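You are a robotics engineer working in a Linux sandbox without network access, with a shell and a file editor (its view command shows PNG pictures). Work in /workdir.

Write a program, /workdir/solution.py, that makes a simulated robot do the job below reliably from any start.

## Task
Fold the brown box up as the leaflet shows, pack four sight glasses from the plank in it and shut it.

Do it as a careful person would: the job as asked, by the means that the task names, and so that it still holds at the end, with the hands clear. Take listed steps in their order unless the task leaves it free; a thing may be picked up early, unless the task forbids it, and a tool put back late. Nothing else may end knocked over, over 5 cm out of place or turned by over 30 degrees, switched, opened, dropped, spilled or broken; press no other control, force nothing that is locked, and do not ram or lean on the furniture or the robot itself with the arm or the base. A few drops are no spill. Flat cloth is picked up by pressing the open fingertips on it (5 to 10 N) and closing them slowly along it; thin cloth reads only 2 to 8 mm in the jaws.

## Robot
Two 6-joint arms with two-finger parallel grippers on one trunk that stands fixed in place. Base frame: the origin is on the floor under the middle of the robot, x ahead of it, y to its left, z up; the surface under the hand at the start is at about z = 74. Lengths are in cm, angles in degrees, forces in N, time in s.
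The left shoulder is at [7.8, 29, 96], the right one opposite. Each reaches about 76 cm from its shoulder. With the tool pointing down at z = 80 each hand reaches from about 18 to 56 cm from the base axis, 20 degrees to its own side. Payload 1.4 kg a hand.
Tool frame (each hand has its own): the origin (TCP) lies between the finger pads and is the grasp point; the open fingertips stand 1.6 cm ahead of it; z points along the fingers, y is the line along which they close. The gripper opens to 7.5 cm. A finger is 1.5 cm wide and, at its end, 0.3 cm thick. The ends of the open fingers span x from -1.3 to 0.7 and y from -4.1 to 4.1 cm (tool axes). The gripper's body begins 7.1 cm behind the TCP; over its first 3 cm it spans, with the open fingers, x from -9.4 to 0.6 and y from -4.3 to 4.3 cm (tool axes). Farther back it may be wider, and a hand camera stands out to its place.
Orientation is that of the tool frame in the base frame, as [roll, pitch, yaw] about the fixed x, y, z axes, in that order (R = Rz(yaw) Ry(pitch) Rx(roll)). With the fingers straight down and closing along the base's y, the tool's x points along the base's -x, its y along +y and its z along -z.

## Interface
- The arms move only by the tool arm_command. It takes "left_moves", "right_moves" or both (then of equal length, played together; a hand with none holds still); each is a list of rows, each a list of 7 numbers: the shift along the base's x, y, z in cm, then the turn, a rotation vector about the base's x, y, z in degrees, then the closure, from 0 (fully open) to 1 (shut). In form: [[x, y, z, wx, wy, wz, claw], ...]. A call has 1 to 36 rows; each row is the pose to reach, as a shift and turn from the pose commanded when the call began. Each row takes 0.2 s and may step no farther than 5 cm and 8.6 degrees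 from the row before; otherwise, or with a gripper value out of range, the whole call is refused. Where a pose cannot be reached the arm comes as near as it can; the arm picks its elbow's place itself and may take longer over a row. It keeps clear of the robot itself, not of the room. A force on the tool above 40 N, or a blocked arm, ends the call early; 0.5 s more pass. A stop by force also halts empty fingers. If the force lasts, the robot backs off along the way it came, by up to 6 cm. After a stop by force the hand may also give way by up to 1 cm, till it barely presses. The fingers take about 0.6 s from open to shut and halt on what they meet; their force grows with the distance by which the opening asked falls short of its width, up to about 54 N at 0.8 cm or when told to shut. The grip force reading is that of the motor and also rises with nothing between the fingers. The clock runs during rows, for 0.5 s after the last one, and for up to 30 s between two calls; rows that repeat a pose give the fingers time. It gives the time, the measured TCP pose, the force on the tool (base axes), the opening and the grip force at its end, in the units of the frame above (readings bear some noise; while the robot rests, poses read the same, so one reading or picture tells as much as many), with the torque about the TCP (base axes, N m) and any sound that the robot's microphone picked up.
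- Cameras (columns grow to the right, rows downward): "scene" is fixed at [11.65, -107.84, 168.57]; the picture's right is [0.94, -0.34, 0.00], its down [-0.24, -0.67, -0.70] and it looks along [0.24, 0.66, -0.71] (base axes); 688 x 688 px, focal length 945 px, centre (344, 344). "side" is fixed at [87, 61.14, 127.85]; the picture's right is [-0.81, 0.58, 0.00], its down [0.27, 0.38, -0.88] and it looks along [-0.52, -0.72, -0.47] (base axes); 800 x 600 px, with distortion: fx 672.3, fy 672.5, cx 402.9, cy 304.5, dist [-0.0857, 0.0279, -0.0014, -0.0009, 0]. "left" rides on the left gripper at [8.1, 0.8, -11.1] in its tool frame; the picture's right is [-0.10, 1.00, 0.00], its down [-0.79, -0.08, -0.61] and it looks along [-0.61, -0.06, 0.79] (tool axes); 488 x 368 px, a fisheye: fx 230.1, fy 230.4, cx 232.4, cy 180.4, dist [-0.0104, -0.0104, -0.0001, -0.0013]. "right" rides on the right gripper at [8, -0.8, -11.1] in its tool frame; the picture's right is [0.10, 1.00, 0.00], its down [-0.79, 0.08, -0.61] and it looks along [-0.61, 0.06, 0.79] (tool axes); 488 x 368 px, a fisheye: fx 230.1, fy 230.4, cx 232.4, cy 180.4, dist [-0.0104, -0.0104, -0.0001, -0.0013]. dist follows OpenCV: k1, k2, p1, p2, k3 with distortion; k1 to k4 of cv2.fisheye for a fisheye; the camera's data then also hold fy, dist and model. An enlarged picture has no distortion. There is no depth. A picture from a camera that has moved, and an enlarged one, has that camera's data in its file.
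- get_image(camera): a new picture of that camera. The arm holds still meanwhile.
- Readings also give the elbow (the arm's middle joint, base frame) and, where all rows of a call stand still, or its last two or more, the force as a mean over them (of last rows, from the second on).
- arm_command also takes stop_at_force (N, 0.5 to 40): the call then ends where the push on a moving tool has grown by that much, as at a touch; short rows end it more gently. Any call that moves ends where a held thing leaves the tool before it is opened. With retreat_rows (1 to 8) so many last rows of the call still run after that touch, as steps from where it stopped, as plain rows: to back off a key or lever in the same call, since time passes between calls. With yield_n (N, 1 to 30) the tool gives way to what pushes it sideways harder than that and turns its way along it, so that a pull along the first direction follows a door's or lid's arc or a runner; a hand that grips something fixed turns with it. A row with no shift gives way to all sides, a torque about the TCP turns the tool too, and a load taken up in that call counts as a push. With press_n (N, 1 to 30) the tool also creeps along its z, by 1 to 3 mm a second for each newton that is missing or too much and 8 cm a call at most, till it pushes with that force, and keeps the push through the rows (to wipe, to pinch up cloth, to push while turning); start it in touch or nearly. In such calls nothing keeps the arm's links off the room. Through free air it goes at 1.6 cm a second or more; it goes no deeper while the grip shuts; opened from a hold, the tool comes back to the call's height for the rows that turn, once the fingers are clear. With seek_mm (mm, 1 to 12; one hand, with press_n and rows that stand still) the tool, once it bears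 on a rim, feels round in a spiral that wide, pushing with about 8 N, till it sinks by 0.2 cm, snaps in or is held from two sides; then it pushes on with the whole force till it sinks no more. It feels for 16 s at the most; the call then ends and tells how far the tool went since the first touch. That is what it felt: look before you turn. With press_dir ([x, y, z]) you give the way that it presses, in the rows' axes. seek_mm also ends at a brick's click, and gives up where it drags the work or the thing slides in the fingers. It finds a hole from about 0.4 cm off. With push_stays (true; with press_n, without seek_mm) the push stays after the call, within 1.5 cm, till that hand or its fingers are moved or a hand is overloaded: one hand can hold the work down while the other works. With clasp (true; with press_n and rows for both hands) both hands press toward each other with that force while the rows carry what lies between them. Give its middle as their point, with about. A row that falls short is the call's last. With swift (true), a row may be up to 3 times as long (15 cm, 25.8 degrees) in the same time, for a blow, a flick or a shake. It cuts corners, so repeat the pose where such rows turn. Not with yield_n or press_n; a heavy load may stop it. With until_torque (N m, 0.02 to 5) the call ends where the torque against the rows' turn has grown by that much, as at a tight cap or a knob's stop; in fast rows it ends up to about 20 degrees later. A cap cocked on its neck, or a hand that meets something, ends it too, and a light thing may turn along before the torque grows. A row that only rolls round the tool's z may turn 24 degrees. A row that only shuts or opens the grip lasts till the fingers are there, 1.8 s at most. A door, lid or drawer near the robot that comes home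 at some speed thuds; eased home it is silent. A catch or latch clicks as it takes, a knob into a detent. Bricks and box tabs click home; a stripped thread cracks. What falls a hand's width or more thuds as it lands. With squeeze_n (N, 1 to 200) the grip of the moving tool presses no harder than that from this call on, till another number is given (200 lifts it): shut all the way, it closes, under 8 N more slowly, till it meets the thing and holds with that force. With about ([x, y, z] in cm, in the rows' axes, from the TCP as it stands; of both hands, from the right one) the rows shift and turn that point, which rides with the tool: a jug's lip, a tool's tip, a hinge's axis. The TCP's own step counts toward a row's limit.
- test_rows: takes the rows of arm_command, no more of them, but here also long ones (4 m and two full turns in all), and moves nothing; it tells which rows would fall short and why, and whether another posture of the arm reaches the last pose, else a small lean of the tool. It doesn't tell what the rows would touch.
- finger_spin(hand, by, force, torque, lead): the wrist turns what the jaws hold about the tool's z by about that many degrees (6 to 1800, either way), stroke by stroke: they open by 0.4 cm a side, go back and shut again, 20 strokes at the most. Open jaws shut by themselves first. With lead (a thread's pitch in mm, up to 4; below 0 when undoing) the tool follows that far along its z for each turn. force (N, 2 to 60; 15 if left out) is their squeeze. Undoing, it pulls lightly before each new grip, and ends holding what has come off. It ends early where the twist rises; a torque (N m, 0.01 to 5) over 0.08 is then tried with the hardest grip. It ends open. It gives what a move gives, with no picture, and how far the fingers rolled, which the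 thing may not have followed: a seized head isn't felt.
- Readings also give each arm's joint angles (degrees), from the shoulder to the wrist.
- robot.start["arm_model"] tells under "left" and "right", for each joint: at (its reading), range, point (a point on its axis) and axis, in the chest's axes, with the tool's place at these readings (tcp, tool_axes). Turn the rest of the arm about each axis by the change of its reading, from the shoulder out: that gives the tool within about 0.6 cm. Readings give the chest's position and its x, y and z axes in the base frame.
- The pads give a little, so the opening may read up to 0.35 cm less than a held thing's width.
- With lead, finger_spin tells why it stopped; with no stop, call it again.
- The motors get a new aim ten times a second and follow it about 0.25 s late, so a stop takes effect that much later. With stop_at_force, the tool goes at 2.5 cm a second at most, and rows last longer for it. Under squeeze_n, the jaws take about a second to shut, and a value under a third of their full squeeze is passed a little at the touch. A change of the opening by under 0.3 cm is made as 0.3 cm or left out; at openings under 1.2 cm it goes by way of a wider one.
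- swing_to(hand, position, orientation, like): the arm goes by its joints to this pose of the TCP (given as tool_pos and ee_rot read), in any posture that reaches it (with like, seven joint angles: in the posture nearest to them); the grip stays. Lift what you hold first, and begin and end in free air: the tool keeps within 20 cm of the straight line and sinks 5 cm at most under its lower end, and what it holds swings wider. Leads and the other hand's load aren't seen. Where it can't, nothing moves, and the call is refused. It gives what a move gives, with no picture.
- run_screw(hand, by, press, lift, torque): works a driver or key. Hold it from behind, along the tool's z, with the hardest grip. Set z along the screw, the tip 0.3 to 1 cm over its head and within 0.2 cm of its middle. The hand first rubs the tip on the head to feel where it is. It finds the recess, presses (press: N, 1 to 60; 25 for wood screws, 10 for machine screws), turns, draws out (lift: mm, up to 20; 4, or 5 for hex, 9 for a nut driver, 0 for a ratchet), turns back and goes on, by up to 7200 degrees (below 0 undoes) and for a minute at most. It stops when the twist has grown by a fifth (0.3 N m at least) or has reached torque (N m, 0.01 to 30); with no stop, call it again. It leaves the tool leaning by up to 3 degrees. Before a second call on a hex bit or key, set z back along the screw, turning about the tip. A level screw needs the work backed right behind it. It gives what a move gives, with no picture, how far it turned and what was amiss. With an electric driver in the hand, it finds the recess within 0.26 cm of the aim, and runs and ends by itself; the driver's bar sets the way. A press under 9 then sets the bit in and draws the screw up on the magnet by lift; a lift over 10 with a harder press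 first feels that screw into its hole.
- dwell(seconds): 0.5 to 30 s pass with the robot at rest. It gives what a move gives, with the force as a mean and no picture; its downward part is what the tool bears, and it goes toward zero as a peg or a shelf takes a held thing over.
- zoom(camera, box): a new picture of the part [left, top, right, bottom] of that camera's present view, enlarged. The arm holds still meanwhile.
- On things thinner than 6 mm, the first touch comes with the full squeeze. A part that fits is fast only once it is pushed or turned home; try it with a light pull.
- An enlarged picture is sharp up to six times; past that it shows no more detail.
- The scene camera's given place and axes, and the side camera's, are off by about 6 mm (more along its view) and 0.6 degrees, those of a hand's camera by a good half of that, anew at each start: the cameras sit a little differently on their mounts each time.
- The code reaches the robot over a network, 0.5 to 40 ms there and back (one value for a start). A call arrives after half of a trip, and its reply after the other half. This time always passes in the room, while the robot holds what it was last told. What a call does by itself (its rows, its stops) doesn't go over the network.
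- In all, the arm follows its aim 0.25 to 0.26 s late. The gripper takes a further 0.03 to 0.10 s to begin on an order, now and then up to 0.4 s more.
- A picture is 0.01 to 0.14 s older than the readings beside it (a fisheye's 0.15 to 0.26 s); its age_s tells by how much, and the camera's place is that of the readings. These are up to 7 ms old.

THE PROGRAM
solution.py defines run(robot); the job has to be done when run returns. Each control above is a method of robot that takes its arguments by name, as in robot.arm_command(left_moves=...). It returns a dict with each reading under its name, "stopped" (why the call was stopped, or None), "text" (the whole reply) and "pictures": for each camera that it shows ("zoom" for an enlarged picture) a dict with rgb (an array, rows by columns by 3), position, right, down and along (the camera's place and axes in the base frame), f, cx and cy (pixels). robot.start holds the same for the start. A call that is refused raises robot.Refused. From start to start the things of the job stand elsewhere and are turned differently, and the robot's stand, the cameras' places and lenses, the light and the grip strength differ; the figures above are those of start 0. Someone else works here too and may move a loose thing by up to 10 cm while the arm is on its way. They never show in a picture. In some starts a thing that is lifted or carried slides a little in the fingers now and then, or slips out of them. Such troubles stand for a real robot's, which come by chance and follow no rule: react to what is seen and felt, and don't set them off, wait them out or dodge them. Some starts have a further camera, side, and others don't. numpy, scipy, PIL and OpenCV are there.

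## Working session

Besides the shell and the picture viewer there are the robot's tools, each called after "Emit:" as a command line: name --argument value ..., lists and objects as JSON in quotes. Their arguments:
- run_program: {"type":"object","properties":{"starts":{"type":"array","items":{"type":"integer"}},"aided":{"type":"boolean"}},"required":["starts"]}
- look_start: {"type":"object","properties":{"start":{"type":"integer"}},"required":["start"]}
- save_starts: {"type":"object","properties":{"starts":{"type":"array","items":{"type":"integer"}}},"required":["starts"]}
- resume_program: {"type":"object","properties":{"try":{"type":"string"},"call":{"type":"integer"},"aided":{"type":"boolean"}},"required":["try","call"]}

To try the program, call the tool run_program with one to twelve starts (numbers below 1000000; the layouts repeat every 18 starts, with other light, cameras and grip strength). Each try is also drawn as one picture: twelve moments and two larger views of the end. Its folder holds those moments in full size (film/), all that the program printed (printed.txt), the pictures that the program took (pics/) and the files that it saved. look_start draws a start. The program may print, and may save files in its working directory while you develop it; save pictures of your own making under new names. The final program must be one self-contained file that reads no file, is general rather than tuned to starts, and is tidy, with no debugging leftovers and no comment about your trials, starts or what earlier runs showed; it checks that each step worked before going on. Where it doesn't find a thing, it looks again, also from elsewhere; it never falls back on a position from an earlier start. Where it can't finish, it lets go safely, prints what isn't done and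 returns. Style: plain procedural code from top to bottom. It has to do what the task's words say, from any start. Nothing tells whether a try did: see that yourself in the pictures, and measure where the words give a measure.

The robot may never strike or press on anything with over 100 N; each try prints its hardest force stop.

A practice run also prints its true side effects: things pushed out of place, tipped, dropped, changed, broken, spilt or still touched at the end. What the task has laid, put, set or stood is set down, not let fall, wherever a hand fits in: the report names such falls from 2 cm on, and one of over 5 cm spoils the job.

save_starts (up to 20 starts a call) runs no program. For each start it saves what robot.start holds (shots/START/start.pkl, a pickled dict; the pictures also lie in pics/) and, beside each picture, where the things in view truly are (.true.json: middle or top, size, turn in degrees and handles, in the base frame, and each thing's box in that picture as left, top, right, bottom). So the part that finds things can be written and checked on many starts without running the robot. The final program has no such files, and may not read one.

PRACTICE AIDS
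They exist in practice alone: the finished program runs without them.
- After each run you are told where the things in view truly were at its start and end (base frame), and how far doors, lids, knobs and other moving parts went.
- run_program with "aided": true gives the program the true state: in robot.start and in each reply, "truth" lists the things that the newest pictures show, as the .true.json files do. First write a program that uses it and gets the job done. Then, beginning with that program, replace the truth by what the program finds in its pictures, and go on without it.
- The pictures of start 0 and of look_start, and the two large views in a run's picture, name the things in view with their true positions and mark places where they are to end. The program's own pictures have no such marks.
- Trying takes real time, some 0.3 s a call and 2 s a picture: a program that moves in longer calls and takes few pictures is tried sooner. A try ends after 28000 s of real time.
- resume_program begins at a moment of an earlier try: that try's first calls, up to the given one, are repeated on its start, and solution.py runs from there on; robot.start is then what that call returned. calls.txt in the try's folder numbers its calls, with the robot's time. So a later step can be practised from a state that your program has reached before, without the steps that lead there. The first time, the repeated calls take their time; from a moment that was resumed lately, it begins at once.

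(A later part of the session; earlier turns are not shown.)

```bash
cd /workdir && ls && wc -l p*.py && cat all.sh mk.py dbg.py l.sh
```

```text
all.sh
c1.py
c2.py
c3.py
c4.py
c5.py
cal.pkl
crop.py
dbg.py
dd.sh
dry.py
dry_extra.py
e1.py
e2.py
flex.pkl
kin.py
l.sh
lg.py
log.pkl
log2.pkl
mk.py
mont.py
old
p1.py
p2.py
p3.py
p4.py
p5.py
p6.py
pics
rect.py
runs
shots
solution.py
start0
t.py
view
x1.py
x2.py
x3.py
x4.py
y1.py
y2.py
  369 p1.py
  337 p2.py
  242 p3.py
  233 p4.py
  231 p5.py
  193 p6.py
 1605 total
#!/bin/bash
# all.sh [-r RUN@CALL] [first step name]
cd /workdir; pre=(); while [[ $1 == -* ]]; do pre+=("$1" "$2"); shift 2; done
steps=("calibrate()" "raise_side_walls()" "turn_ears_in()" "fold_front()" "click_tabs()" "crease_lid()" "flatten_wing(-1)" "flatten_wing(1)" "bend_back_wall()" "pack_glasses()" "shut_lid()")
out=(); on=0; [ -z "$1" ] && on=1
for s in "${steps[@]}"; do [[ $s == $1* ]] && on=1; [ $on = 1 ] && out+=("$s"); [ -n "$2" ] && [[ $s == $2* ]] && break; done
./mk.py "${pre[@]}" "${out[@]}"
#!/usr/bin/env python3
"""mk.py [-r checkpoint] [-x extra.py] step step ...   |   mk.py final"""
import pickle,sys,glob,base64,zlib,os
os.chdir('/workdir'); a=sys.argv[1:]
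src=''.join(open(f).read() for f in sorted(glob.glob('p[1-9].py')))
if a!=['final']:
    res=None; extra=''
    while a and a[0] in ('-r','-x'):
        if a[0]=='-r':
            run,call=a[1].split('@'); call=int(call); f=max(g for g in glob.glob(f'runs/{run}/cp*') if int(g.split('/cp')[1][:4])<=call); s,d=pickle.load(open(f,'rb'))
            if int(f.split('/cp')[1][:4])<call:
                o=pickle.load(open(f'runs/{run}/look{call:04d}.pkl','rb')); s['box']=o['box']; s.update(o.get('state',{'retake':1})); d.update(calls=call,T=o['T'])
            print(f); res=base64.b64encode(zlib.compress(pickle.dumps((s,d)))).decode()
        else: extra+=open(a[1]).read()
        a=a[2:]
    src+=open('dbg.py').read()+extra+f'DEV={a!r}\nRESUME={res!r}\n'
if a==['final']: src=''.join(l for l in src.splitlines(True) if not l.rstrip().endswith('# dev'))
compile(src,'solution.py','exec'); open('solution.py','w').write(src)


# ================================================================================================ development hooks
import pickle, base64, zlib, time as _time, traceback, re as _re
np.set_printoptions(precision=2,suppress=True,linewidth=170)
NAMES={'left side':'far','right side':'near','left front ear':'far front ear','right front ear':'near front ear','left back ear':'far back ear','right back ear':'near back ear','front wall':'front','wall top':'top','inner wall':'inner','back wall':'back','lid':'lid','lid flap':'tuck','left lid wing':'far wing','right lid wing':'near wing'}
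ABBR={'far':'F','near':'N','far front ear':'Ffe','near front ear':'Nfe','far back ear':'Fbe','near back ear':'Nbe','front':'fr','top':'top','inner':'in','back':'bk','lid':'lid','tuck':'tk','far wing':'Fw','near wing':'Nw'}
D=SimpleNamespace(glasses=[],calls=0,T={},fresh={},looks=0,side=True,quiet=set(),last={})
def fs(v,n=1): return ' '.join(f'{x:.{n}f}' for x in v)
def where(): return ' '.join(f'{f.name}:{f.lineno}' for f in traceback.extract_stack() if 'solution' in f.filename and f.name not in ('where','move','move_hands','g','run','<lambda>'))
_print=print
def print(*a,**k):
    with open('log.txt','a') as f: _print(*a,**k,file=f)
class Spy:
    def __init__(s,robot): s.robot=robot; s.start=robot.start; s.Refused=robot.Refused
    def __getattr__(s,name):
        f=getattr(s.robot,name)
        def g(**k):
            D.calls+=1; r=f(**k)
            if name=='get_image':
                D.glasses=[t for t in r.get('truth') or [] if t['name']=='sight glass']
                for t in r.get('truth') or []: D.T[t['name'].replace('brown box ','')]={**t,'when':S.reading['time']}
            if name=='arm_command':
                if r['stopped']: print('   STOP',D.calls,r['stopped'][:60],where())
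                if r.get('heard'): print('   heard',r['heard'],where())
                for key in r:
                    if 'out of reach' in key: print('   SHORT',key,str(r[key])[:150],where())
            open('trace.txt','a').write(f"{D.calls} {name} {where()} "+(' | '.join(f"{h[0]} {fs(r[h+'_tool_pos'])} F {fs(r[h+'_contact_force'],0)} w {r[h+'_opening']} g {r[h+'_finger_force']}" for h in HANDS) if 'left_tool_pos' in r else '')+'\n')
            return r
        return g
def true_state(fresh=True):
    T={k:t for k,t in D.T.items() if not fresh or t['when']>=S.reading['time']-.01}; x={}
    if 'brown box' in T: t=T['brown box']; x.update(x=t['centre'][0],y=t['centre'][1],psi=t['yaw']%360-180,tilt=t['tilt'])
    for k,n in NAMES.items():
        if k in T: x[n]=T[k]['now']
    return x
def peek(tag,picture=True):
    if picture and D.T:
        try: S.robot.get_image(camera='side' if D.side else 'scene')
        except S.robot.Refused: D.side=False; S.robot.get_image(camera='scene')
    x=true_state(); o=[]
    if 'x' in x: o.append(f"box {x['x']} {x['y']} {x['psi']:.0f}"+(f" tilt {x['tilt']}" if x['tilt'] else f" (e {S.box['x']-x['x']:.2f} {S.box['y']-x['y']:.2f} {S.box['psi']-x['psi']:.1f})"))
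    for n,a in ABBR.items():
        if n in x and (abs(x[n]-D.last.get(n,0))>2.5 or (not picture and abs(x[n]-S.box[n])>6)):
            o.append(f'{a} {x[n]:.0f}'+(f'({S.box[n]:.0f})' if not picture else '')); D.last[n]=x[n]
    if not D.T: o.append(f"est {fs([S.box[k] for k in ('x','y','psi')])}")
    print('==',tag,f"#{D.calls} t{S.reading['time']:.0f}",*o)
def show(tag,h):
    B,o=box_frame(S.box); a=S.aim[h]
    print(f'  {tag} {h[0]}',fs(B.T@(here(h)-o),2),'|e',fs(B.T@(here(h)-a['p'])),'|r',fs(B.T@rotvec(pose(h)[1]@a['R'].T),0),'|F',fs(B.T@force(h),0),'|',opening(h),grip(h))
_look=look
def look(*names):
    views=_look(*names); D.looks+=1
    pickle.dump(dict(views=[(v['name'],v['picture']) for v in views],reading={k:v for k,v in S.reading.items() if k not in ('text','pictures','truth')},box=dict(S.box),state={k:v for k,v in vars(S).items() if k not in ('robot','reading','clear','box')},error=S.error,true=true_state(),stale=true_state(False),T=D.T,glasses=D.glasses,where=where()),open(f'look{D.calls:04d}.pkl','wb'))
    return views
_see=see
def see(*a,**k):
    views=_see(*a,**k); peek('see '+where().split()[-2],False); return views
def checkpoint(tag):
    pickle.dump(({k:v for k,v in vars(S).items() if k not in ('robot','reading')},vars(D)),open(f'cp{D.calls:04d}_{tag}.pkl','wb'))
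def run(robot):
    begin(Spy(robot))
    if RESUME:
        s,d=pickle.loads(zlib.decompress(base64.b64decode(RESUME))); vars(S).update(s); vars(D).update(d)
        if s.get('retake'): [take_over(h,opening(h)) for h in HANDS]; del S.retake
    for step in DEV:
        t=_time.process_time()
        try: exec(step,globals())
        except Trouble as e:
            _print('TROUBLE',e); print('TROUBLE',e,[f'{f.name}:{f.lineno}' for f in traceback.extract_tb(e.__traceback__)][2:]); peek('end'); return
        print('--',step[:40],f"done #{D.calls} t{S.reading['time']:.0f} cpu {_time.process_time()-t:.0f}"); checkpoint(_re.sub(r'\W','',step)[:24])
def glass_truth(foot):
    g=[np.array(t['centre']) for t in D.glasses]
    if g: e=foot+UP-min(g,key=lambda x:norm(x-foot)); print('glass error',fs(e,2),end=' ')
#!/bin/bash
# l.sh RUN [grep pattern]
cd /workdir; for d in runs/$1*; do echo "## $d"; grep -v "== see approach" $d/log.txt | grep -E "${2:-.}" | cut -c1-${3:-170}; done
```

```bash
cd /workdir && cat p1.py p2.py
```

```text
"""Fold the mailer box, pack four sight glasses in it and shut it.

Lengths are in cm, angles in degrees and forces in N. A hand's place is that of the point midway between its
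fingertips. The box frame stands on the table under the middle of the base: u runs along the front wall, away from
the robot, v points to the front wall and z up. Directions in the table's plane are azimuths: 0 is +u, 90 is +v.
"""
from itertools import product
from types import SimpleNamespace

import cv2
import numpy as np
from scipy.optimize import least_squares
from scipy.spatial import cKDTree
from scipy.spatial.distance import cdist
from scipy.spatial.transform import Rotation

TABLE = 74.0
OPEN = 7.5
EX, EY, UP = np.eye(3)
ZERO = np.zeros(3)
HANDS = ('left', 'right')
OTHER = {'left': 'right', 'right': 'left'}
S = SimpleNamespace()  # all that is known about the arms, the table and the box


class Trouble(Exception):
    """A step has not gone as it should."""


# ---------------------------------------------------------------------------------------------- vectors and turns

def sind(deg):
    return np.sin(np.radians(deg))


def cosd(deg):
    return np.cos(np.radians(deg))


def norm(v):
    return np.linalg.norm(v, axis=-1)


def unit(v):
    return np.asarray(v, float) / norm(v)


def rot(axis, deg):
    """The turn about an axis by an angle, or by each of many."""
    x, y, z = unit(axis)
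    K = np.array([[0, -z, y], [z, 0, -x], [-y, x, 0]])
    a = np.radians(deg)[..., None, None]
    return np.eye(3) + np.sin(a) * K + (1 - np.cos(a)) * (K @ K)


def rotvec(R):
    return Rotation.from_matrix(R).as_rotvec(degrees=True)


def from_rotvec(v):
    return Rotation.from_rotvec(v, degrees=True).as_matrix()


def tool(camera, *leans):
    """Fingers down with the camera's side at an azimuth; each (azimuth, angle) then swings the tips that way."""
    R = rot(UP, camera) @ np.diag([1., -1, -1])
    for toward, deg in leans:
        R = rot((sind(toward), -cosd(toward), 0), deg) @ R
    return R


# ------------------------------------------------------------------------------------------------ model of an arm

BASE = {'left': np.array([6., 30, 96]), 'right': np.array([6., -30, 96])}
UPPER_ARM, FOREARM, ELBOW_KINK = 26.4, np.hypot(24.5, 6), np.degrees(np.arctan2(6, 24.5))
LOWEST = np.array([-140, -88, ELBOW_KINK + 5, -88, -88, -118.])
HIGHEST = np.array([140, 118, 175, 88, 88, 118.])
STIFFNESS = np.array([260, 470, 330, 16, 18, 13.])  # of the joints, N m per radian
FRICTION = np.array([0, 0, 0, .6, .55, .6])  # how far it keeps the joints behind their motors
FLIP = np.diag([-1., 1, -1])
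CAPSULES = [  # link (hand, wrist, forearm, upper arm), both ends, radius, the share of the opening that it moves by
    (0, (-.2, 0, -.4), (-1.2, 0, -6.6), .5, .5),
    (0, (-.2, 0, -.4), (-1.2, 0, -6.6), .5, -.5),
    (0, (-.5, 0, -7.6), (-9.5, 0, -7.6), 1.2, 0),
    (0, (1, 3.9, -10.3), (-9.5, 4.2, -8.9), .6, 0),
    (0, (1, -3.9, -10.3), (-9.5, -4.2, -8.9), .6, 0),
    (0, (-4.4, 0, -11.6), (-4.4, 0, -18.2), 2.9, 0),
    (0, (-2, 0, -12.8), (9, 0, -13.6), 1.2, 0),
    (1, (0, 0, 0), (.5, 0, -7.9), 3.3, 0),
    (1, (2.6, 0, -5), (7.2, 0, -7.1), 3.3, 0),
    (2, (-24.5, 0, .5), (.5, 0, 0), 4.1, 0),
    (3, (0, 0, 0), (0, 0, -26), 4.5, 0)]
BALL_AT = np.vstack([np.linspace(c[1], c[2], 8) for c in CAPSULES])
BALL_LINK, BALL_RADIUS, BALL_SHARE = (np.repeat([c[i] for c in CAPSULES], 8) for i in (0, 3, 4))


def links(hand, q):
    """For joint angles: the fingertips' place, the tool's axes, the joints' places and axes, the links' axes."""
    q = np.asarray(q, float)
    plane = rot(UP, q[..., 0])
    upper = plane @ rot(EY, q[..., 1])
    fore = plane @ rot(EY, q[..., 1] + q[..., 2] - 90)
    wrist = plane @ rot(EY, q[..., 1] + q[..., 2] + q[..., 3] - 180)
    R = wrist @ rot(EX, q[..., 4]) @ rot(UP, q[..., 5]) @ FLIP
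    shoulder = BASE[hand] + 2 * plane[..., 0]
    elbow = shoulder + UPPER_ARM * upper[..., 2]
    bend = elbow + fore @ [24.5, 0, 6]
    centre = bend - 7.4 * wrist[..., 2]
    places = np.stack([shoulder - 2 * plane[..., 0], shoulder, elbow, bend, centre, centre], -2)
    axes = np.stack([plane[..., 2], plane[..., 1], plane[..., 1], plane[..., 1], wrist[..., 0], -R[..., 2]], -2)
    return centre + R @ [4.4, 0, 18.23], R, places, axes, (wrist, fore, upper)


def solve(hand, p, R, least_bend=12):
    """Joint angles for a pose. Beyond reach the elbow's angle falls under the straight arm's."""
    d = p - R @ [4.4, 0, 18.23] - BASE[hand]
    q1 = np.degrees(np.arctan2(d[..., 1], d[..., 0]))
    M = rot(UP, -q1) @ R @ FLIP
    pitch = np.degrees(np.arctan2(M[..., 0, 2], M[..., 2, 2]))
    q5 = -np.degrees(np.arcsin(np.clip(M[..., 1, 2], -1, 1)))
    q6 = np.degrees(np.arctan2(M[..., 1, 0], M[..., 1, 1]))
    r, z = norm(d[..., :2]) - 2 + 7.4 * sind(pitch), d[..., 2] + 7.4 * cosd(pitch)
    c = (r * r + z * z - UPPER_ARM ** 2 - FOREARM ** 2) / (2 * UPPER_ARM * FOREARM)
    bend = np.degrees(np.arccos(np.clip(c, -1, 1)) - np.arccosh(np.maximum(c, 1)))
    b = np.maximum(bend, least_bend)
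    q2 = np.degrees(np.arctan2(r, z) - np.arctan2(FOREARM * sind(b), UPPER_ARM + FOREARM * cosd(b)))
    return np.stack([q1, q2, bend + ELBOW_KINK, pitch - q2 - b - ELBOW_KINK + 180, q5, q6], -1)


def motors_for(hand, p, R):
    """The motors' angles that truly bring the hand to a pose."""
    return solve(hand, p - S.error[hand][6:9], R) - S.error[hand][:6]


def pose_at(hand, q):
    """Where the hand truly is with the motors at these angles."""
    p, R = links(hand, q + S.error[hand][:6])[:2]
    return p + S.error[hand][6:9], R


def balls(hand, q, w, truly=True):
    """Centres of the balls that fill the arm: as it truly stands, or as the robot believes."""
    error = S.error[hand] * truly
    p, R, places, _, (wrist, fore, upper) = links(hand, q + error[:6])
    frames = np.stack([R, wrist, fore, upper], -3)[..., BALL_LINK, :, :]
    origins = np.stack([p, places[..., 3, :], places[..., 3, :], places[..., 2, :]], -2)[..., BALL_LINK, :]
    return origins + np.einsum('...ij,...j->...i', frames, BALL_AT + w * BALL_SHARE[:, None] * EY) + error[6:9]


def shelf_gap(points):
    """How far points are from the shelf that carries the arms."""
    return norm(np.maximum(np.abs(points - [4.1, 0, 82.3]) - [12.2, 43, 2.6], 0))


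def reach_room(hand, q):
    """How far a posture is from the joints' stops, from the straight arm and from the robot's body."""
    stops = np.minimum(q - LOWEST, HIGHEST - q).min(-1)
    stretch = (q[..., 2] - ELBOW_KINK - 12 + min(0, S.error[hand][2])) / 3
    b, radius = balls(hand, q, 0, False)[..., BALL_LINK < 2, :], BALL_RADIUS[BALL_LINK < 2]
    shelf = shelf_gap(b) - radius
    column = norm(b[..., :2] - BASE[hand][:2]) - radius - 4
    return np.minimum(np.minimum(stops, stretch), np.minimum(shelf, column).min(-1))


def arm_gap(hand, q, w):
    """The gap to the other arm."""
    other, gaps = OTHER[hand], []
    for truly in (True, False):
        mine = balls(hand, q, w, truly)
        d = cdist(mine.reshape(-1, 3), balls(other, S.motors[other], opening(other), truly)) - BALL_RADIUS
        gaps.append((d.min(1).reshape(mine.shape[:-1]) - BALL_RADIUS).min(-1))
    return np.minimum(*gaps)


# ------------------------------------------------------------------------------------------------------- readings

def read_pose(hand, reading):
    R = Rotation.from_euler('xyz', reading[hand + '_ee_rot'], degrees=True).as_matrix()
    return np.array(reading[hand + '_tool_pos']) + 1.6 * R[:, 2], R


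def pose(hand):
    return pose_at(hand, solve(hand, *read_pose(hand, S.reading), 0))


def here(hand):
    """Where the point of the tool that is being steered has got to."""
    p, R = pose(hand)
    return p + R @ S.aim[hand]['at']


def force(hand):
    return np.array(S.reading[hand + '_contact_force'])


def load_centre(hand):
    """Where the table bears the hand, from between its fingertips."""
    moment = 100 * np.array(S.reading[hand + '_moment']) + np.cross(-1.6 * pose(hand)[1][:, 2], force(hand))
    return np.cross(UP, moment) / max(5, force(hand)[2])


def opening(hand):
    return S.reading[hand + '_opening']


def grip(hand):
    return S.reading[hand + '_finger_force']


# --------------------------------------------------------------------------------------------------------- motion
# An aim is a dict: the point `at` of the tool is to be at p, with the tool's axes R and the opening w, while the
# force F acts on it. `bias` is what the joints are given on top to overcome their friction. A waypoint holds the
# entries that change, and may ask for at least n rows.

STILL = dict(n=2)  # a waypoint that lets the joints settle


def take_over(hand, w):
    """Go on from where the hand is, as the robot does after a stop."""
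    S.sent[hand] = read_pose(hand, S.reading)
    S.motors[hand] = solve(hand, *S.sent[hand], 0)
    S.lead[hand] = S.motors[hand], np.zeros(6)
    at = S.aim[hand]['at'] if hand in S.aim else ZERO
    p, R = pose(hand)
    S.aim[hand] = dict(p=p + R @ at, R=R, w=w, F=ZERO, at=at, bias=np.zeros(6))


def steer_by(hand, at):
    aim = S.aim[hand]
    S.aim[hand] = dict(aim, p=aim['p'] + aim['R'] @ (at - aim['at']), at=at)


def command_for(hand, aim):
    """The motors' angles for an aim, allowing for the joints' give under its force."""
    q = motors_for(hand, aim['p'] - aim['R'] @ aim['at'], aim['R'])
    q[2] = max(q[2], ELBOW_KINK + 12 - S.error[hand][2])
    places, axes = links(hand, q)[2:4]
    torque = np.sum(axes * np.cross((aim['p'] - places) / 100, aim['F']), 1)
    return q - np.degrees(torque / STIFFNESS) + aim['bias']


def overcome_friction(hand, q):
    """Lead each joint by what its friction takes, in the way that it last moved."""
    before, lead = S.lead[hand]
    S.lead[hand] = q, np.clip(lead + 4 * (q - before), -FRICTION, FRICTION)
    return np.clip(q + S.lead[hand][1], LOWEST + .3, HIGHEST - .3)


def strides(a, b, step, turn):
    """How many rows it takes from one pose to another."""
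    return int(np.ceil(max(norm(b[0] - a[0]) / step, norm(rotvec(b[1] @ a[1].T)) / turn, 1e-3)))


def aims_through(hand, waypoints, step, turn):
    aims, a = [], S.aim[hand]
    for waypoint in waypoints:
        b = {key: waypoint.get(key, a[key]) for key in a}
        n = max(waypoint.get('n', 1), strides(*(links(hand, command_for(hand, x)) for x in (a, b)), step, turn))
        for t in np.arange(1, n + 1) / n:
            aim = {key: a[key] + t * (b[key] - a[key]) for key in a}
            aims.append(dict(aim, R=from_rotvec(t * rotvec(b['R'] @ a['R'].T)) @ a['R']))
        a = b
    return aims


def move_hands(waypoints, step=3.5, turn=7.5, **options):
    """Take one hand or both through waypoints. Tells whether they got through without a stop by force."""
    aims = {hand: aims_through(hand, ways, step, turn) for hand, ways in waypoints.items()}
    rows, last = [], {hand: S.motors[hand] for hand in aims}
    for i in range(max(map(len, aims.values()))):
        aim = {hand: aims[hand][min(i, len(aims[hand]) - 1)] for hand in aims}
        q = {hand: overcome_friction(hand, command_for(hand, aim[hand])) for hand in aims}
        n = max(strides(links(hand, last[hand]), links(hand, q[hand]), 4.5, 8.45) for hand in aims)
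        n += n > 1
        rows += [{hand: (aim[hand], last[hand] + (q[hand] - last[hand]) * k / n) for hand in aims}
                 for k in range(1, n + 1)]
        last = q
    while rows:
        batch, moves = rows[:36], {}
        for hand in aims:
            (p0, R0), (p, R) = S.sent[hand], links(hand, [row[hand][1] for row in batch])[:2]
            claw = [np.clip(1 - row[hand][0]['w'] / OPEN, 0, 1) for row in batch]
            shift = p - p0 - 1.6 * (R[..., 2] - R0[:, 2])
            moves[hand + '_moves'] = np.c_[shift, rotvec(R @ R0.T), claw].tolist()
        S.reading = S.robot.arm_command(**moves, **options)
        S.heard += str(S.reading.get('heard', ''))
        for hand in aims:
            S.aim[hand], S.motors[hand] = batch[-1][hand]
            S.sent[hand] = links(hand, S.motors[hand])[:2]
        stopped = S.reading['stopped'] or ''
        fell_short = any('out of reach' in key for key in S.reading)
        if stopped or fell_short:
            for hand in HANDS if 'limit' in stopped else aims:
                take_over(hand, S.aim[hand]['w'])
            if fell_short:
                raise Trouble('an arm could not get where it was sent')
            if 'left the tool' not in stopped:
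                return False
            done = int(stopped.split('row ')[1].split()[0]) - 1
            rest = {hand: [row[hand][0] for row in rows[done:]] for hand in aims}
            return move_hands(rest, 4.4, 8.4, **options)
        rows = rows[36:]
    return True


def move(hand, *waypoints, **options):
    return move_hands({hand: waypoints}, **options)


def wait(seconds):
    S.reading = S.robot.dwell(seconds=seconds)
    S.heard += str(S.reading.get('heard', ''))


def trim(hand, tries=3):
    """Take out what sag and friction leave between the hand and its aim."""
    for _ in range(tries):
        aim = S.aim[hand]
        if norm(here(hand) - aim['p']) < .15:
            return
        short = motors_for(hand, aim['p'] - aim['R'] @ aim['at'], aim['R']) - motors_for(hand, *pose(hand))
        move(hand, dict(bias=np.clip(aim['bias'] + np.clip(short, -3, 3), -5, 5)))


def touch_down(hand, height):
    """Sink in small steps till something of about this height bears the hand."""
    before = force(hand)[2]
    for _ in range(14):
        move(hand, dict(p=S.aim[hand]['p'] - .2 * UP))
        z = here(hand)[2]
        if force(hand)[2] - before > (4 if z < height + .3 else 9) and z - S.aim[hand]['p'][2] > .05:
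            return
    raise Trouble('the hand found nothing to bear on')


def press(hand, newtons, tries=4):
    """Press down with this force where the hand stands."""
    move(hand, dict(p=here(hand), F=newtons * UP, n=3))
    for _ in range(tries):
        missing = newtons * UP - force(hand)
        if norm(missing) < 2.5:
            return
        move(hand, dict(p=here(hand), F=S.aim[hand]['F'] + .6 * missing, n=2))


def keep_pressing(hand, newtons):
    """The force to ask for next so that the hand goes on pressing down this hard."""
    return S.aim[hand]['F'] + .7 * (newtons - force(hand)[2]) * UP


def land(hand, p, R, at=ZERO, high=4):
    """Set a point of the open hand down on p."""
    move(hand, dict(p=p + high * UP, R=R, w=OPEN, F=ZERO, at=at), STILL)
    trim(hand, 1)
    move(hand, dict(p=p + .8 * UP), STILL, step=1.5)
    trim(hand, 2)
    touch_down(hand, p[2])


def lift(hand, height=8):
    """Stop pressing and rise till the fingertips are this high over the table."""
    steer_by(hand, ZERO)
    p = S.aim[hand]['p']
    move(hand, dict(F=ZERO), dict(p=p + max(0, TABLE + height - p[2]) * UP, bias=np.zeros(6)))


def let_go(hand, w=4.):
    move(hand, dict(p=here(hand), w=w, F=ZERO, n=3), squeeze_n=200)
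    lift(hand)


# ----------------------------------------------------------------------------------------------- model of the box
< truncated lines 373-392 >
...e + ' front ear', side, (0, 8.33), (0, 1),
                 [(8.45, 8.33), (12.3, 8.33), (12.3, 11.9), (11.3, 13.9), (8.45, 13.9)]),
                (side + ' back ear', side, (0, -8.33), (0, -1),
                 [(8.45, -13.4), (11.3, -13.4), (12.3, -11.6), (12.3, -8.33), (8.45, -8.33)]),
                (side + ' wing', 'lid', (7.78, 0), (s, 0),
                 [(7.78, -28.7), (11.2, -27.4), (11.2, -17.7), (10.3, -15), (7.78, -13.65)])):
            panels[name] = parent, (s * crease[0], crease[1]), way, [(s * u, v) for u, v in outline][::s]
    return panels


def rim_points():
    """Points along both faces of all panels' edges, the edges' directions there, and the panels' numbers."""
    rows = []
    for i, (_, _, _, outline) in enumerate(PANELS.values()):
        for a, b in zip(np.array(outline), np.roll(outline, -1, 0)):
            n = max(2, int(norm(b - a) / .45))
            rows += [[*(a + (k + .5) / n * (b - a)), z, *unit(b - a), 0, i] for z in (0, CARD) for k in range(n)]
    rows = np.array(rows)
    return rows[:, :3], rows[:, 3:6], rows[:, 6].astype(int)


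def face_points():
    """Points spread evenly over all panels, and the panels' numbers."""
    rows = np.array([(u, v, CARD / 2, i) for i, panel in enumerate(PANELS.values())
                     for u, v in product(np.arange(-12, 12.1, 1.2), np.arange(-32.5, 18, 1.2))
                     if cv2.pointPolygonTest(np.float32(panel[3]), (u, v), False) >= 0])
    return rows[:, :3], rows[:, 3].astype(int)


CARD = .3
SIDES = {1: 'far', -1: 'near'}
PANELS = die_cut()
RIM, RIM_WAY, RIM_PANEL = rim_points()
FACE, FACE_PANEL = face_points()


def box_frame(box):
    return (rot(UP, box['psi']) @ rot(EX, -box['pitch']) @ rot(EY, box['roll']),
            np.array([box['x'], box['y'], TABLE + box['z']]))


def frame_numbers(B, origin):
    """The entries of a state that put the box frame there."""
    psi, tip, roll = Rotation.from_matrix(B).as_euler('ZXY', degrees=True)
    return dict(x=origin[0], y=origin[1], z=origin[2] - TABLE, psi=psi, pitch=-tip, roll=roll)


def panel_frames(box):
    """For each panel the turn and shift that take it from the flat drawing to its place in the room."""
    frames = {None: box_frame(box)}
    for name, (parent, crease, way, _) in PANELS.items():
        R, t = frames[parent]
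        if box.get(name):
            Q, a = rot((way[1], -way[0], 0), box[name]), np.array([*crease, CARD / 2])
            R, t = R @ Q, t + R @ (a - Q @ a)
        frames[name] = R, t
    del frames[None]
    return frames


def in_room(box, points, panels):
    R, t = map(np.array, zip(*panel_frames(box).values()))
    return np.einsum('nij,nj->ni', R[panels], points) + t[panels]


def point(u, v, z):
    B, origin = box_frame(S.box)
    return origin + B @ [u, v, z]


def vector(u, v, z):
    return box_frame(S.box)[0] @ [u, v, z]


def facing(camera, *leans):
    return box_frame(S.box)[0] @ tool(camera, *leans)


# ------------------------------------------------------------------------------------------------------- pictures

def true_camera(name, picture, read, error):
    """A camera's place and axes, given how far the arm and the camera's mount are off."""
    position, axes = picture['position'], np.c_[picture['right'], picture['down'], picture['along']]
    if name not in HANDS:
        return position + error[9:12], from_rotvec(error[12:]) @ axes
    p, R = links(name, solve(name, *read, 0) + error[:6])[:2]
    on_tool = read[1].T @ (position - read[0]) + error[9:12]
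    return p + error[6:9] + R @ on_tool, R @ from_rotvec(error[12:]) @ read[1].T @ axes


def to_pixels(view, camera, points):
    x, y, z = np.moveaxis((points - camera[0]) @ camera[1], -1, 0)
    lens = view['picture']
    if lens.get('model') == 'fisheye':
        r = np.hypot(x, y) + 1e-9
        angle = np.minimum(np.arctan2(r, z), 1.7)
        scale = angle * np.polyval([*lens['dist'][::-1], 1], angle * angle) / r
    else:
        scale = 1 / np.maximum(z, 1e-3)
    return np.stack([lens['cx'] + lens['f'] * x * scale, lens['cy'] + lens.get('fy', lens['f']) * y * scale], -1)


def sample(image, pixels):
    flat = np.clip(pixels, -9, 9999).reshape(-1, 1, 2).astype(np.float32) - .5
    parts = [cv2.remap(image, flat[i:i + 30000], None, cv2.INTER_LINEAR) for i in range(0, len(flat), 30000)]
    return np.concatenate(parts).reshape(pixels.shape[:-1])


def blur(image, sigma):
    return cv2.GaussianBlur(image.astype(np.float32), (0, 0), sigma)


TABLE_COLOUR = np.array([64, 85, 69])  # in white light


def make_view(name, picture, reading):
    """A picture with its camera and with maps of what looks like card, table, robot, glass and cut edge."""
    rgb = blur(picture['rgb'], .7)
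    r, g, b = np.moveaxis(rgb, -1, 0)
    green = (g > 1.1 * r) & (g > 1.04 * b) & (g > 25)
    if green.sum() > 2000:
        S.gain[name] = TABLE_COLOUR / np.median(rgb[green], 0)
    r, g, b = np.moveaxis(rgb * S.gain.get(name, 1), -1, 0)
    red, yellow, light = (r - g) / (r + g + 12), (g - b) / (g + b + 12), (r + g + b) / 3
    brown = np.minimum(red / .08, yellow / .11) * (yellow < .35)
    colour = np.hypot(red, yellow)
    blind = (colour < .075) & (light < 100) | (light < 16)
    grain = blur(np.abs(light - blur(light, 1.5)), 1) / (blur(light, 3) + 20)
    read = read_pose(name, reading) if name in HANDS else None
    return dict(name=name, picture=picture, read=read, camera=true_camera(name, picture, read, S.error[name]),
                brown=brown, colour=colour, blind=np.float32(blind), table=np.float32((red < -.07) & (yellow > 0)),
                card=np.float32(np.where(blind, 0, np.where(brown > .55, 1, -1))),
                blue=np.clip((b - r) / 100, 0, 1) * (b > g + 8), cut=grain * (blur(brown > .55, 2) > .5))


def look(*names):
    """Views from cameras, once the arms have come to rest."""
    wait(.5)
    return [make_view(name, S.robot.get_image(camera=name)['pictures'][name], S.reading) for name in names]


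# ------------------------------------------------------------------------------- fitting the model to the pictures

def nudged(view, box):
    """The camera of a view with the small errors that a fit has allowed it."""
    d = [box.get((id(view), i), 0) for i in range(6)]
    return view['camera'][0] + d[:3], from_rotvec(d[3:]) @ view['camera'][1]


def silhouette(view, pixels, scale, with_edges):
    mask = np.zeros(np.multiply(view['brown'].shape, scale), np.uint8)
    corners = np.int32(np.round((scale * np.clip(pixels, -3000, 3000) - .5) * 16))
    for i in range(len(PANELS)):
        low, high = (corners[(RIM_PANEL == i) & (RIM[:, 2] == z)] for z in (0, CARD))
        cv2.fillPoly(mask, [low], 1, shift=4)
        cv2.fillPoly(mask, [high], 1, shift=4)
        for quad in np.stack([low, high, np.roll(high, 1, 0), np.roll(low, 1, 0)], 1) if with_edges else ():
            cv2.fillConvexPoly(mask, quad, 1, shift=4)
    return mask.astype(np.float32)


def cover(views, box):
    """The area of card that the model covers in the views, less the area of other things."""
    rim = in_room(box, RIM, RIM_PANEL)
    return sum((silhouette(v, to_pixels(v, v['camera'], rim), 1, False) * v['card']).sum() for v in views)


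def outline(view, box):
    """The rim points on the model's silhouette: their numbers, pixels and outward normals."""
    camera = nudged(view, box)
    pixels = to_pixels(view, camera, in_room(box, RIM, RIM_PANEL))
    along = to_pixels(view, camera, in_room(box, RIM + .2 * RIM_WAY, RIM_PANEL)) - pixels
    normal = along[:, ::-1] * [1, -1] / (norm(along)[:, None] + 1e-9)
    probes = pixels[:, None] + normal[:, None] * np.array([-4, -1.2, 1.2, 4])[:, None]
    inside = sample(silhouette(view, pixels, 2, True), 2 * probes) > .5
    side = 1 * (inside[:, 1] & ~inside[:, 2] & ~inside[:, 3]) - (inside[:, 2] & ~inside[:, 1] & ~inside[:, 0])
    shown = (pixels > 3).all(1) & (pixels < np.array(view['brown'].shape[::-1]) - 3).all(1)
    i = np.flatnonzero((side != 0) & shown & (norm(along) > .25))
    return i, pixels[i], normal[i] * side[i, None]


def card_edges(view, pixels, normals, reach):
    """Whether the card ends within reach along each normal, and where."""
    steps = np.arange(-reach - 3, reach + 3.6, .5)
    probes = pixels[:, None] + normals[:, None] * steps[:, None]
    brown, blind = sample(view['brown'], probes), sample(view['blind'], probes)
    j = np.arange(6, len(steps) - 7)
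    inside, outside = np.maximum(brown[:, j - 3], brown[:, j - 5]), np.minimum(brown[:, j + 4], brown[:, j + 6])
    middle = (np.minimum(inside, 1.1) + outside) / 2
    ends = (inside > .7) & (outside < .45) & (brown[:, j] >= middle) & (brown[:, j + 1] < middle)
    ends &= np.minimum(blind[:, j + 4], blind[:, j + 7]) < .5
    at = steps[j] + .5 * (brown[:, j] - middle) / np.maximum(brown[:, j] - brown[:, j + 1], 1e-6)
    nearest = np.argmin(np.where(ends, np.abs(steps[j]), 1e3), 1)
    return ends.any(1), at[np.arange(len(pixels)), nearest]


def fit(views, box, spread, reaches=(14, 8, 5, 3, 3)):
    """Change the state, within its spread, till its silhouette lies on the card's edges.

    Gives the state, the covariance of the entries in `spread`, and whether the views bear the state out.
    """
    spreads = {**spread, **{(id(v), i): .08 if i < 3 else .25 for v in views for i in range(6)}}
    names, sigma = list(spreads), np.array(list(spreads.values()), float)
    start = np.array([box.get(name, 0.) for name in names])
    values, firmness = start, np.diag(sigma ** -2)

    def state(values):
        return {**box, **dict(zip(names, values))}

    def misfit(values):
        x = state(values)
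        return np.concatenate([np.sum((to_pixels(v, nudged(v, x), in_room(x, RIM[i], RIM_PANEL[i])) - to) * n, 1)
                               for v, i, to, n in found])

    for reach in reaches:
        found = []
        for view in views:
            i, pixels, normals = outline(view, state(values))
            if len(i):
                ok, at = card_edges(view, pixels, normals, reach)
                found.append((view, i[ok], (pixels + at[:, None] * normals)[ok], normals[ok]))
        if sum(len(f[1]) for f in found) < 10:
            break
        off = misfit(values)
        J = np.array([misfit(values + .05 * e) - off for e in np.eye(len(names))]).T / .05
        change, scale = np.zeros(len(names)), max(.6, reach / 4)
        for _ in range(5):
            weight = (1 + ((off + J @ change) / scale) ** 2) ** -2 / (2 * scale) ** 2
            firmness = J.T @ (J * weight[:, None]) + np.diag(sigma ** -2)
            change = -np.linalg.solve(firmness, J.T @ (weight * off) + (values - start) / sigma ** 2)
        values = values + change
    good, bad = agreement(views, state(values))
    n = len(spread)
    return ({**box, **dict(zip(spread, values))}, np.linalg.inv(firmness)[:n, :n], good > 50 and bad < .2 * good)


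def agreement(views, box):
    """How many points of the silhouette the views bear out, and how many they contradict."""
    good = bad = 0
    for view in views:
        i, pixels, normals = outline(view, box)
        if len(i):
            ok = card_edges(view, pixels, normals, 2)[0]
            probes = pixels + normals * np.array([-3, 3, 8, 14, 22])[:, None, None]
            table = sample(view['table'], probes) > .9
            wrong = table[0] | (sample(view['card'], probes[1]) > .9) & table[2:].any(0)
            good, bad = good + ok.sum(), bad + (wrong & ~ok).sum()
    return good, bad


def search(views, box, reach, turn):
    """States, the likeliest first, with the box shifted and turned on the table to where the views show card."""
    steps = np.linspace(-reach, reach, 2 * min(17, round(reach)) + 1)
    shifts = np.array([(x, y, 0) for x, y in product(steps, steps)])
    found = []
    for psi in box['psi'] + np.arange(-turn, turn + 1, 5):
        points = in_room(dict(box, psi=psi), FACE[::4], FACE_PANEL[::4]) + shifts[:, None]
        score = sum(sample(v['card'], to_pixels(v, v['camera'], points)).sum(1) for v in views)
        x, y, _ = shifts[np.argmax(score)]
        found.append((score.max(), dict(box, x=box['x'] + x, y=box['y'] + y, psi=(psi + 180) % 360 - 180)))
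    return [state for _, state in sorted(found, key=lambda f: -f[0])]


def measure(views, box, spread, guesses):
    """Fit the state, starting from each of the guessed angles of some panels; gives what `fit` does for the best."""
    for name, angles in guesses.items():
        fits = [fit(views, dict(box, **{name: angle}), spread)[0] for angle in angles]
        box = max(fits, key=lambda x: np.dot(agreement(views, x), (1, -2)))
    return fit(views, box, spread)


ON_TABLE = dict(x=2, y=2, psi=5)


def see(spread=None, guesses=None, cameras=HANDS):
    """Bring the box's state up to date. If it is not where it was, search for it with the scene camera too."""
    spread, guesses = {**ON_TABLE, **(spread or {})}, guesses or {}
    views = look(*cameras)
    box, _, sure = measure(views, S.box, spread, guesses)
    if not sure:
        views += look(*(name for name in (*HANDS, 'scene') if name not in cameras))
        tries = [measure(views, x, spread, guesses) for x in [S.box] + search(views, S.box, 14, 25)[:3]]
        box, _, sure = max(tries, key=lambda t: (t[2], cover(views, t[0])))
    if not sure:
        raise Trouble('the box is not to be seen as it should be')
    S.box = box
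    return views


def edge_angle(views, name, angles):
    """The angle at which a flap's rim lies on the ribbed cut edge of the card."""
    _, crease, way, _ = PANELS[name]
    i = (RIM_PANEL == list(PANELS).index(name)) & (RIM[:, 2] == 0) & ((RIM[:, :2] - crease) @ way > 1)
    rims = np.array([in_room(dict(S.box, **{name: a}), RIM[i] + CARD / 2 * UP, RIM_PANEL[i]) for a in angles])
    score = sum(np.minimum(sample(v['cut'], to_pixels(v, v['camera'], rims)), .06).mean(1) for v in views)
    return angles[np.argmax(score)]


GLASS_RADIUS, GLASS_HEIGHT, PLANK_HEIGHT = 2.6, 2., .8


def find_glasses(views, floor):
    """Middles of the blue rings that stand on something of this height."""
    xs, ys = np.arange(10, 75, .15), np.arange(-45, 50, .15)
    grid = np.stack(np.meshgrid(xs, ys, TABLE + floor + GLASS_HEIGHT, indexing='ij'), -1)[:, :, 0]
    r = np.hypot(*np.mgrid[-22:23, -22:23]) * .15
    ring, rest = np.abs(r - GLASS_RADIUS + .3) < .25, (np.abs(r - GLASS_RADIUS - .4) < .25) | (r < 1.3)
    kernel = np.float32(ring / ring.sum() - rest / rest.sum())
    score = np.max([cv2.filter2D(sample(v['blue'], to_pixels(v, v['camera'], grid)), -1, kernel) for v in views], 0)
    glasses, least = [], max(.12, .45 * score.max())
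    while score.max() > least:
        middle = grid[np.unravel_index(np.argmax(score), score.shape)]
        glasses.append(middle - GLASS_HEIGHT / 2 * UP)
        score[norm(grid - middle) < 1.8 * GLASS_RADIUS] = 0
    return glasses
```

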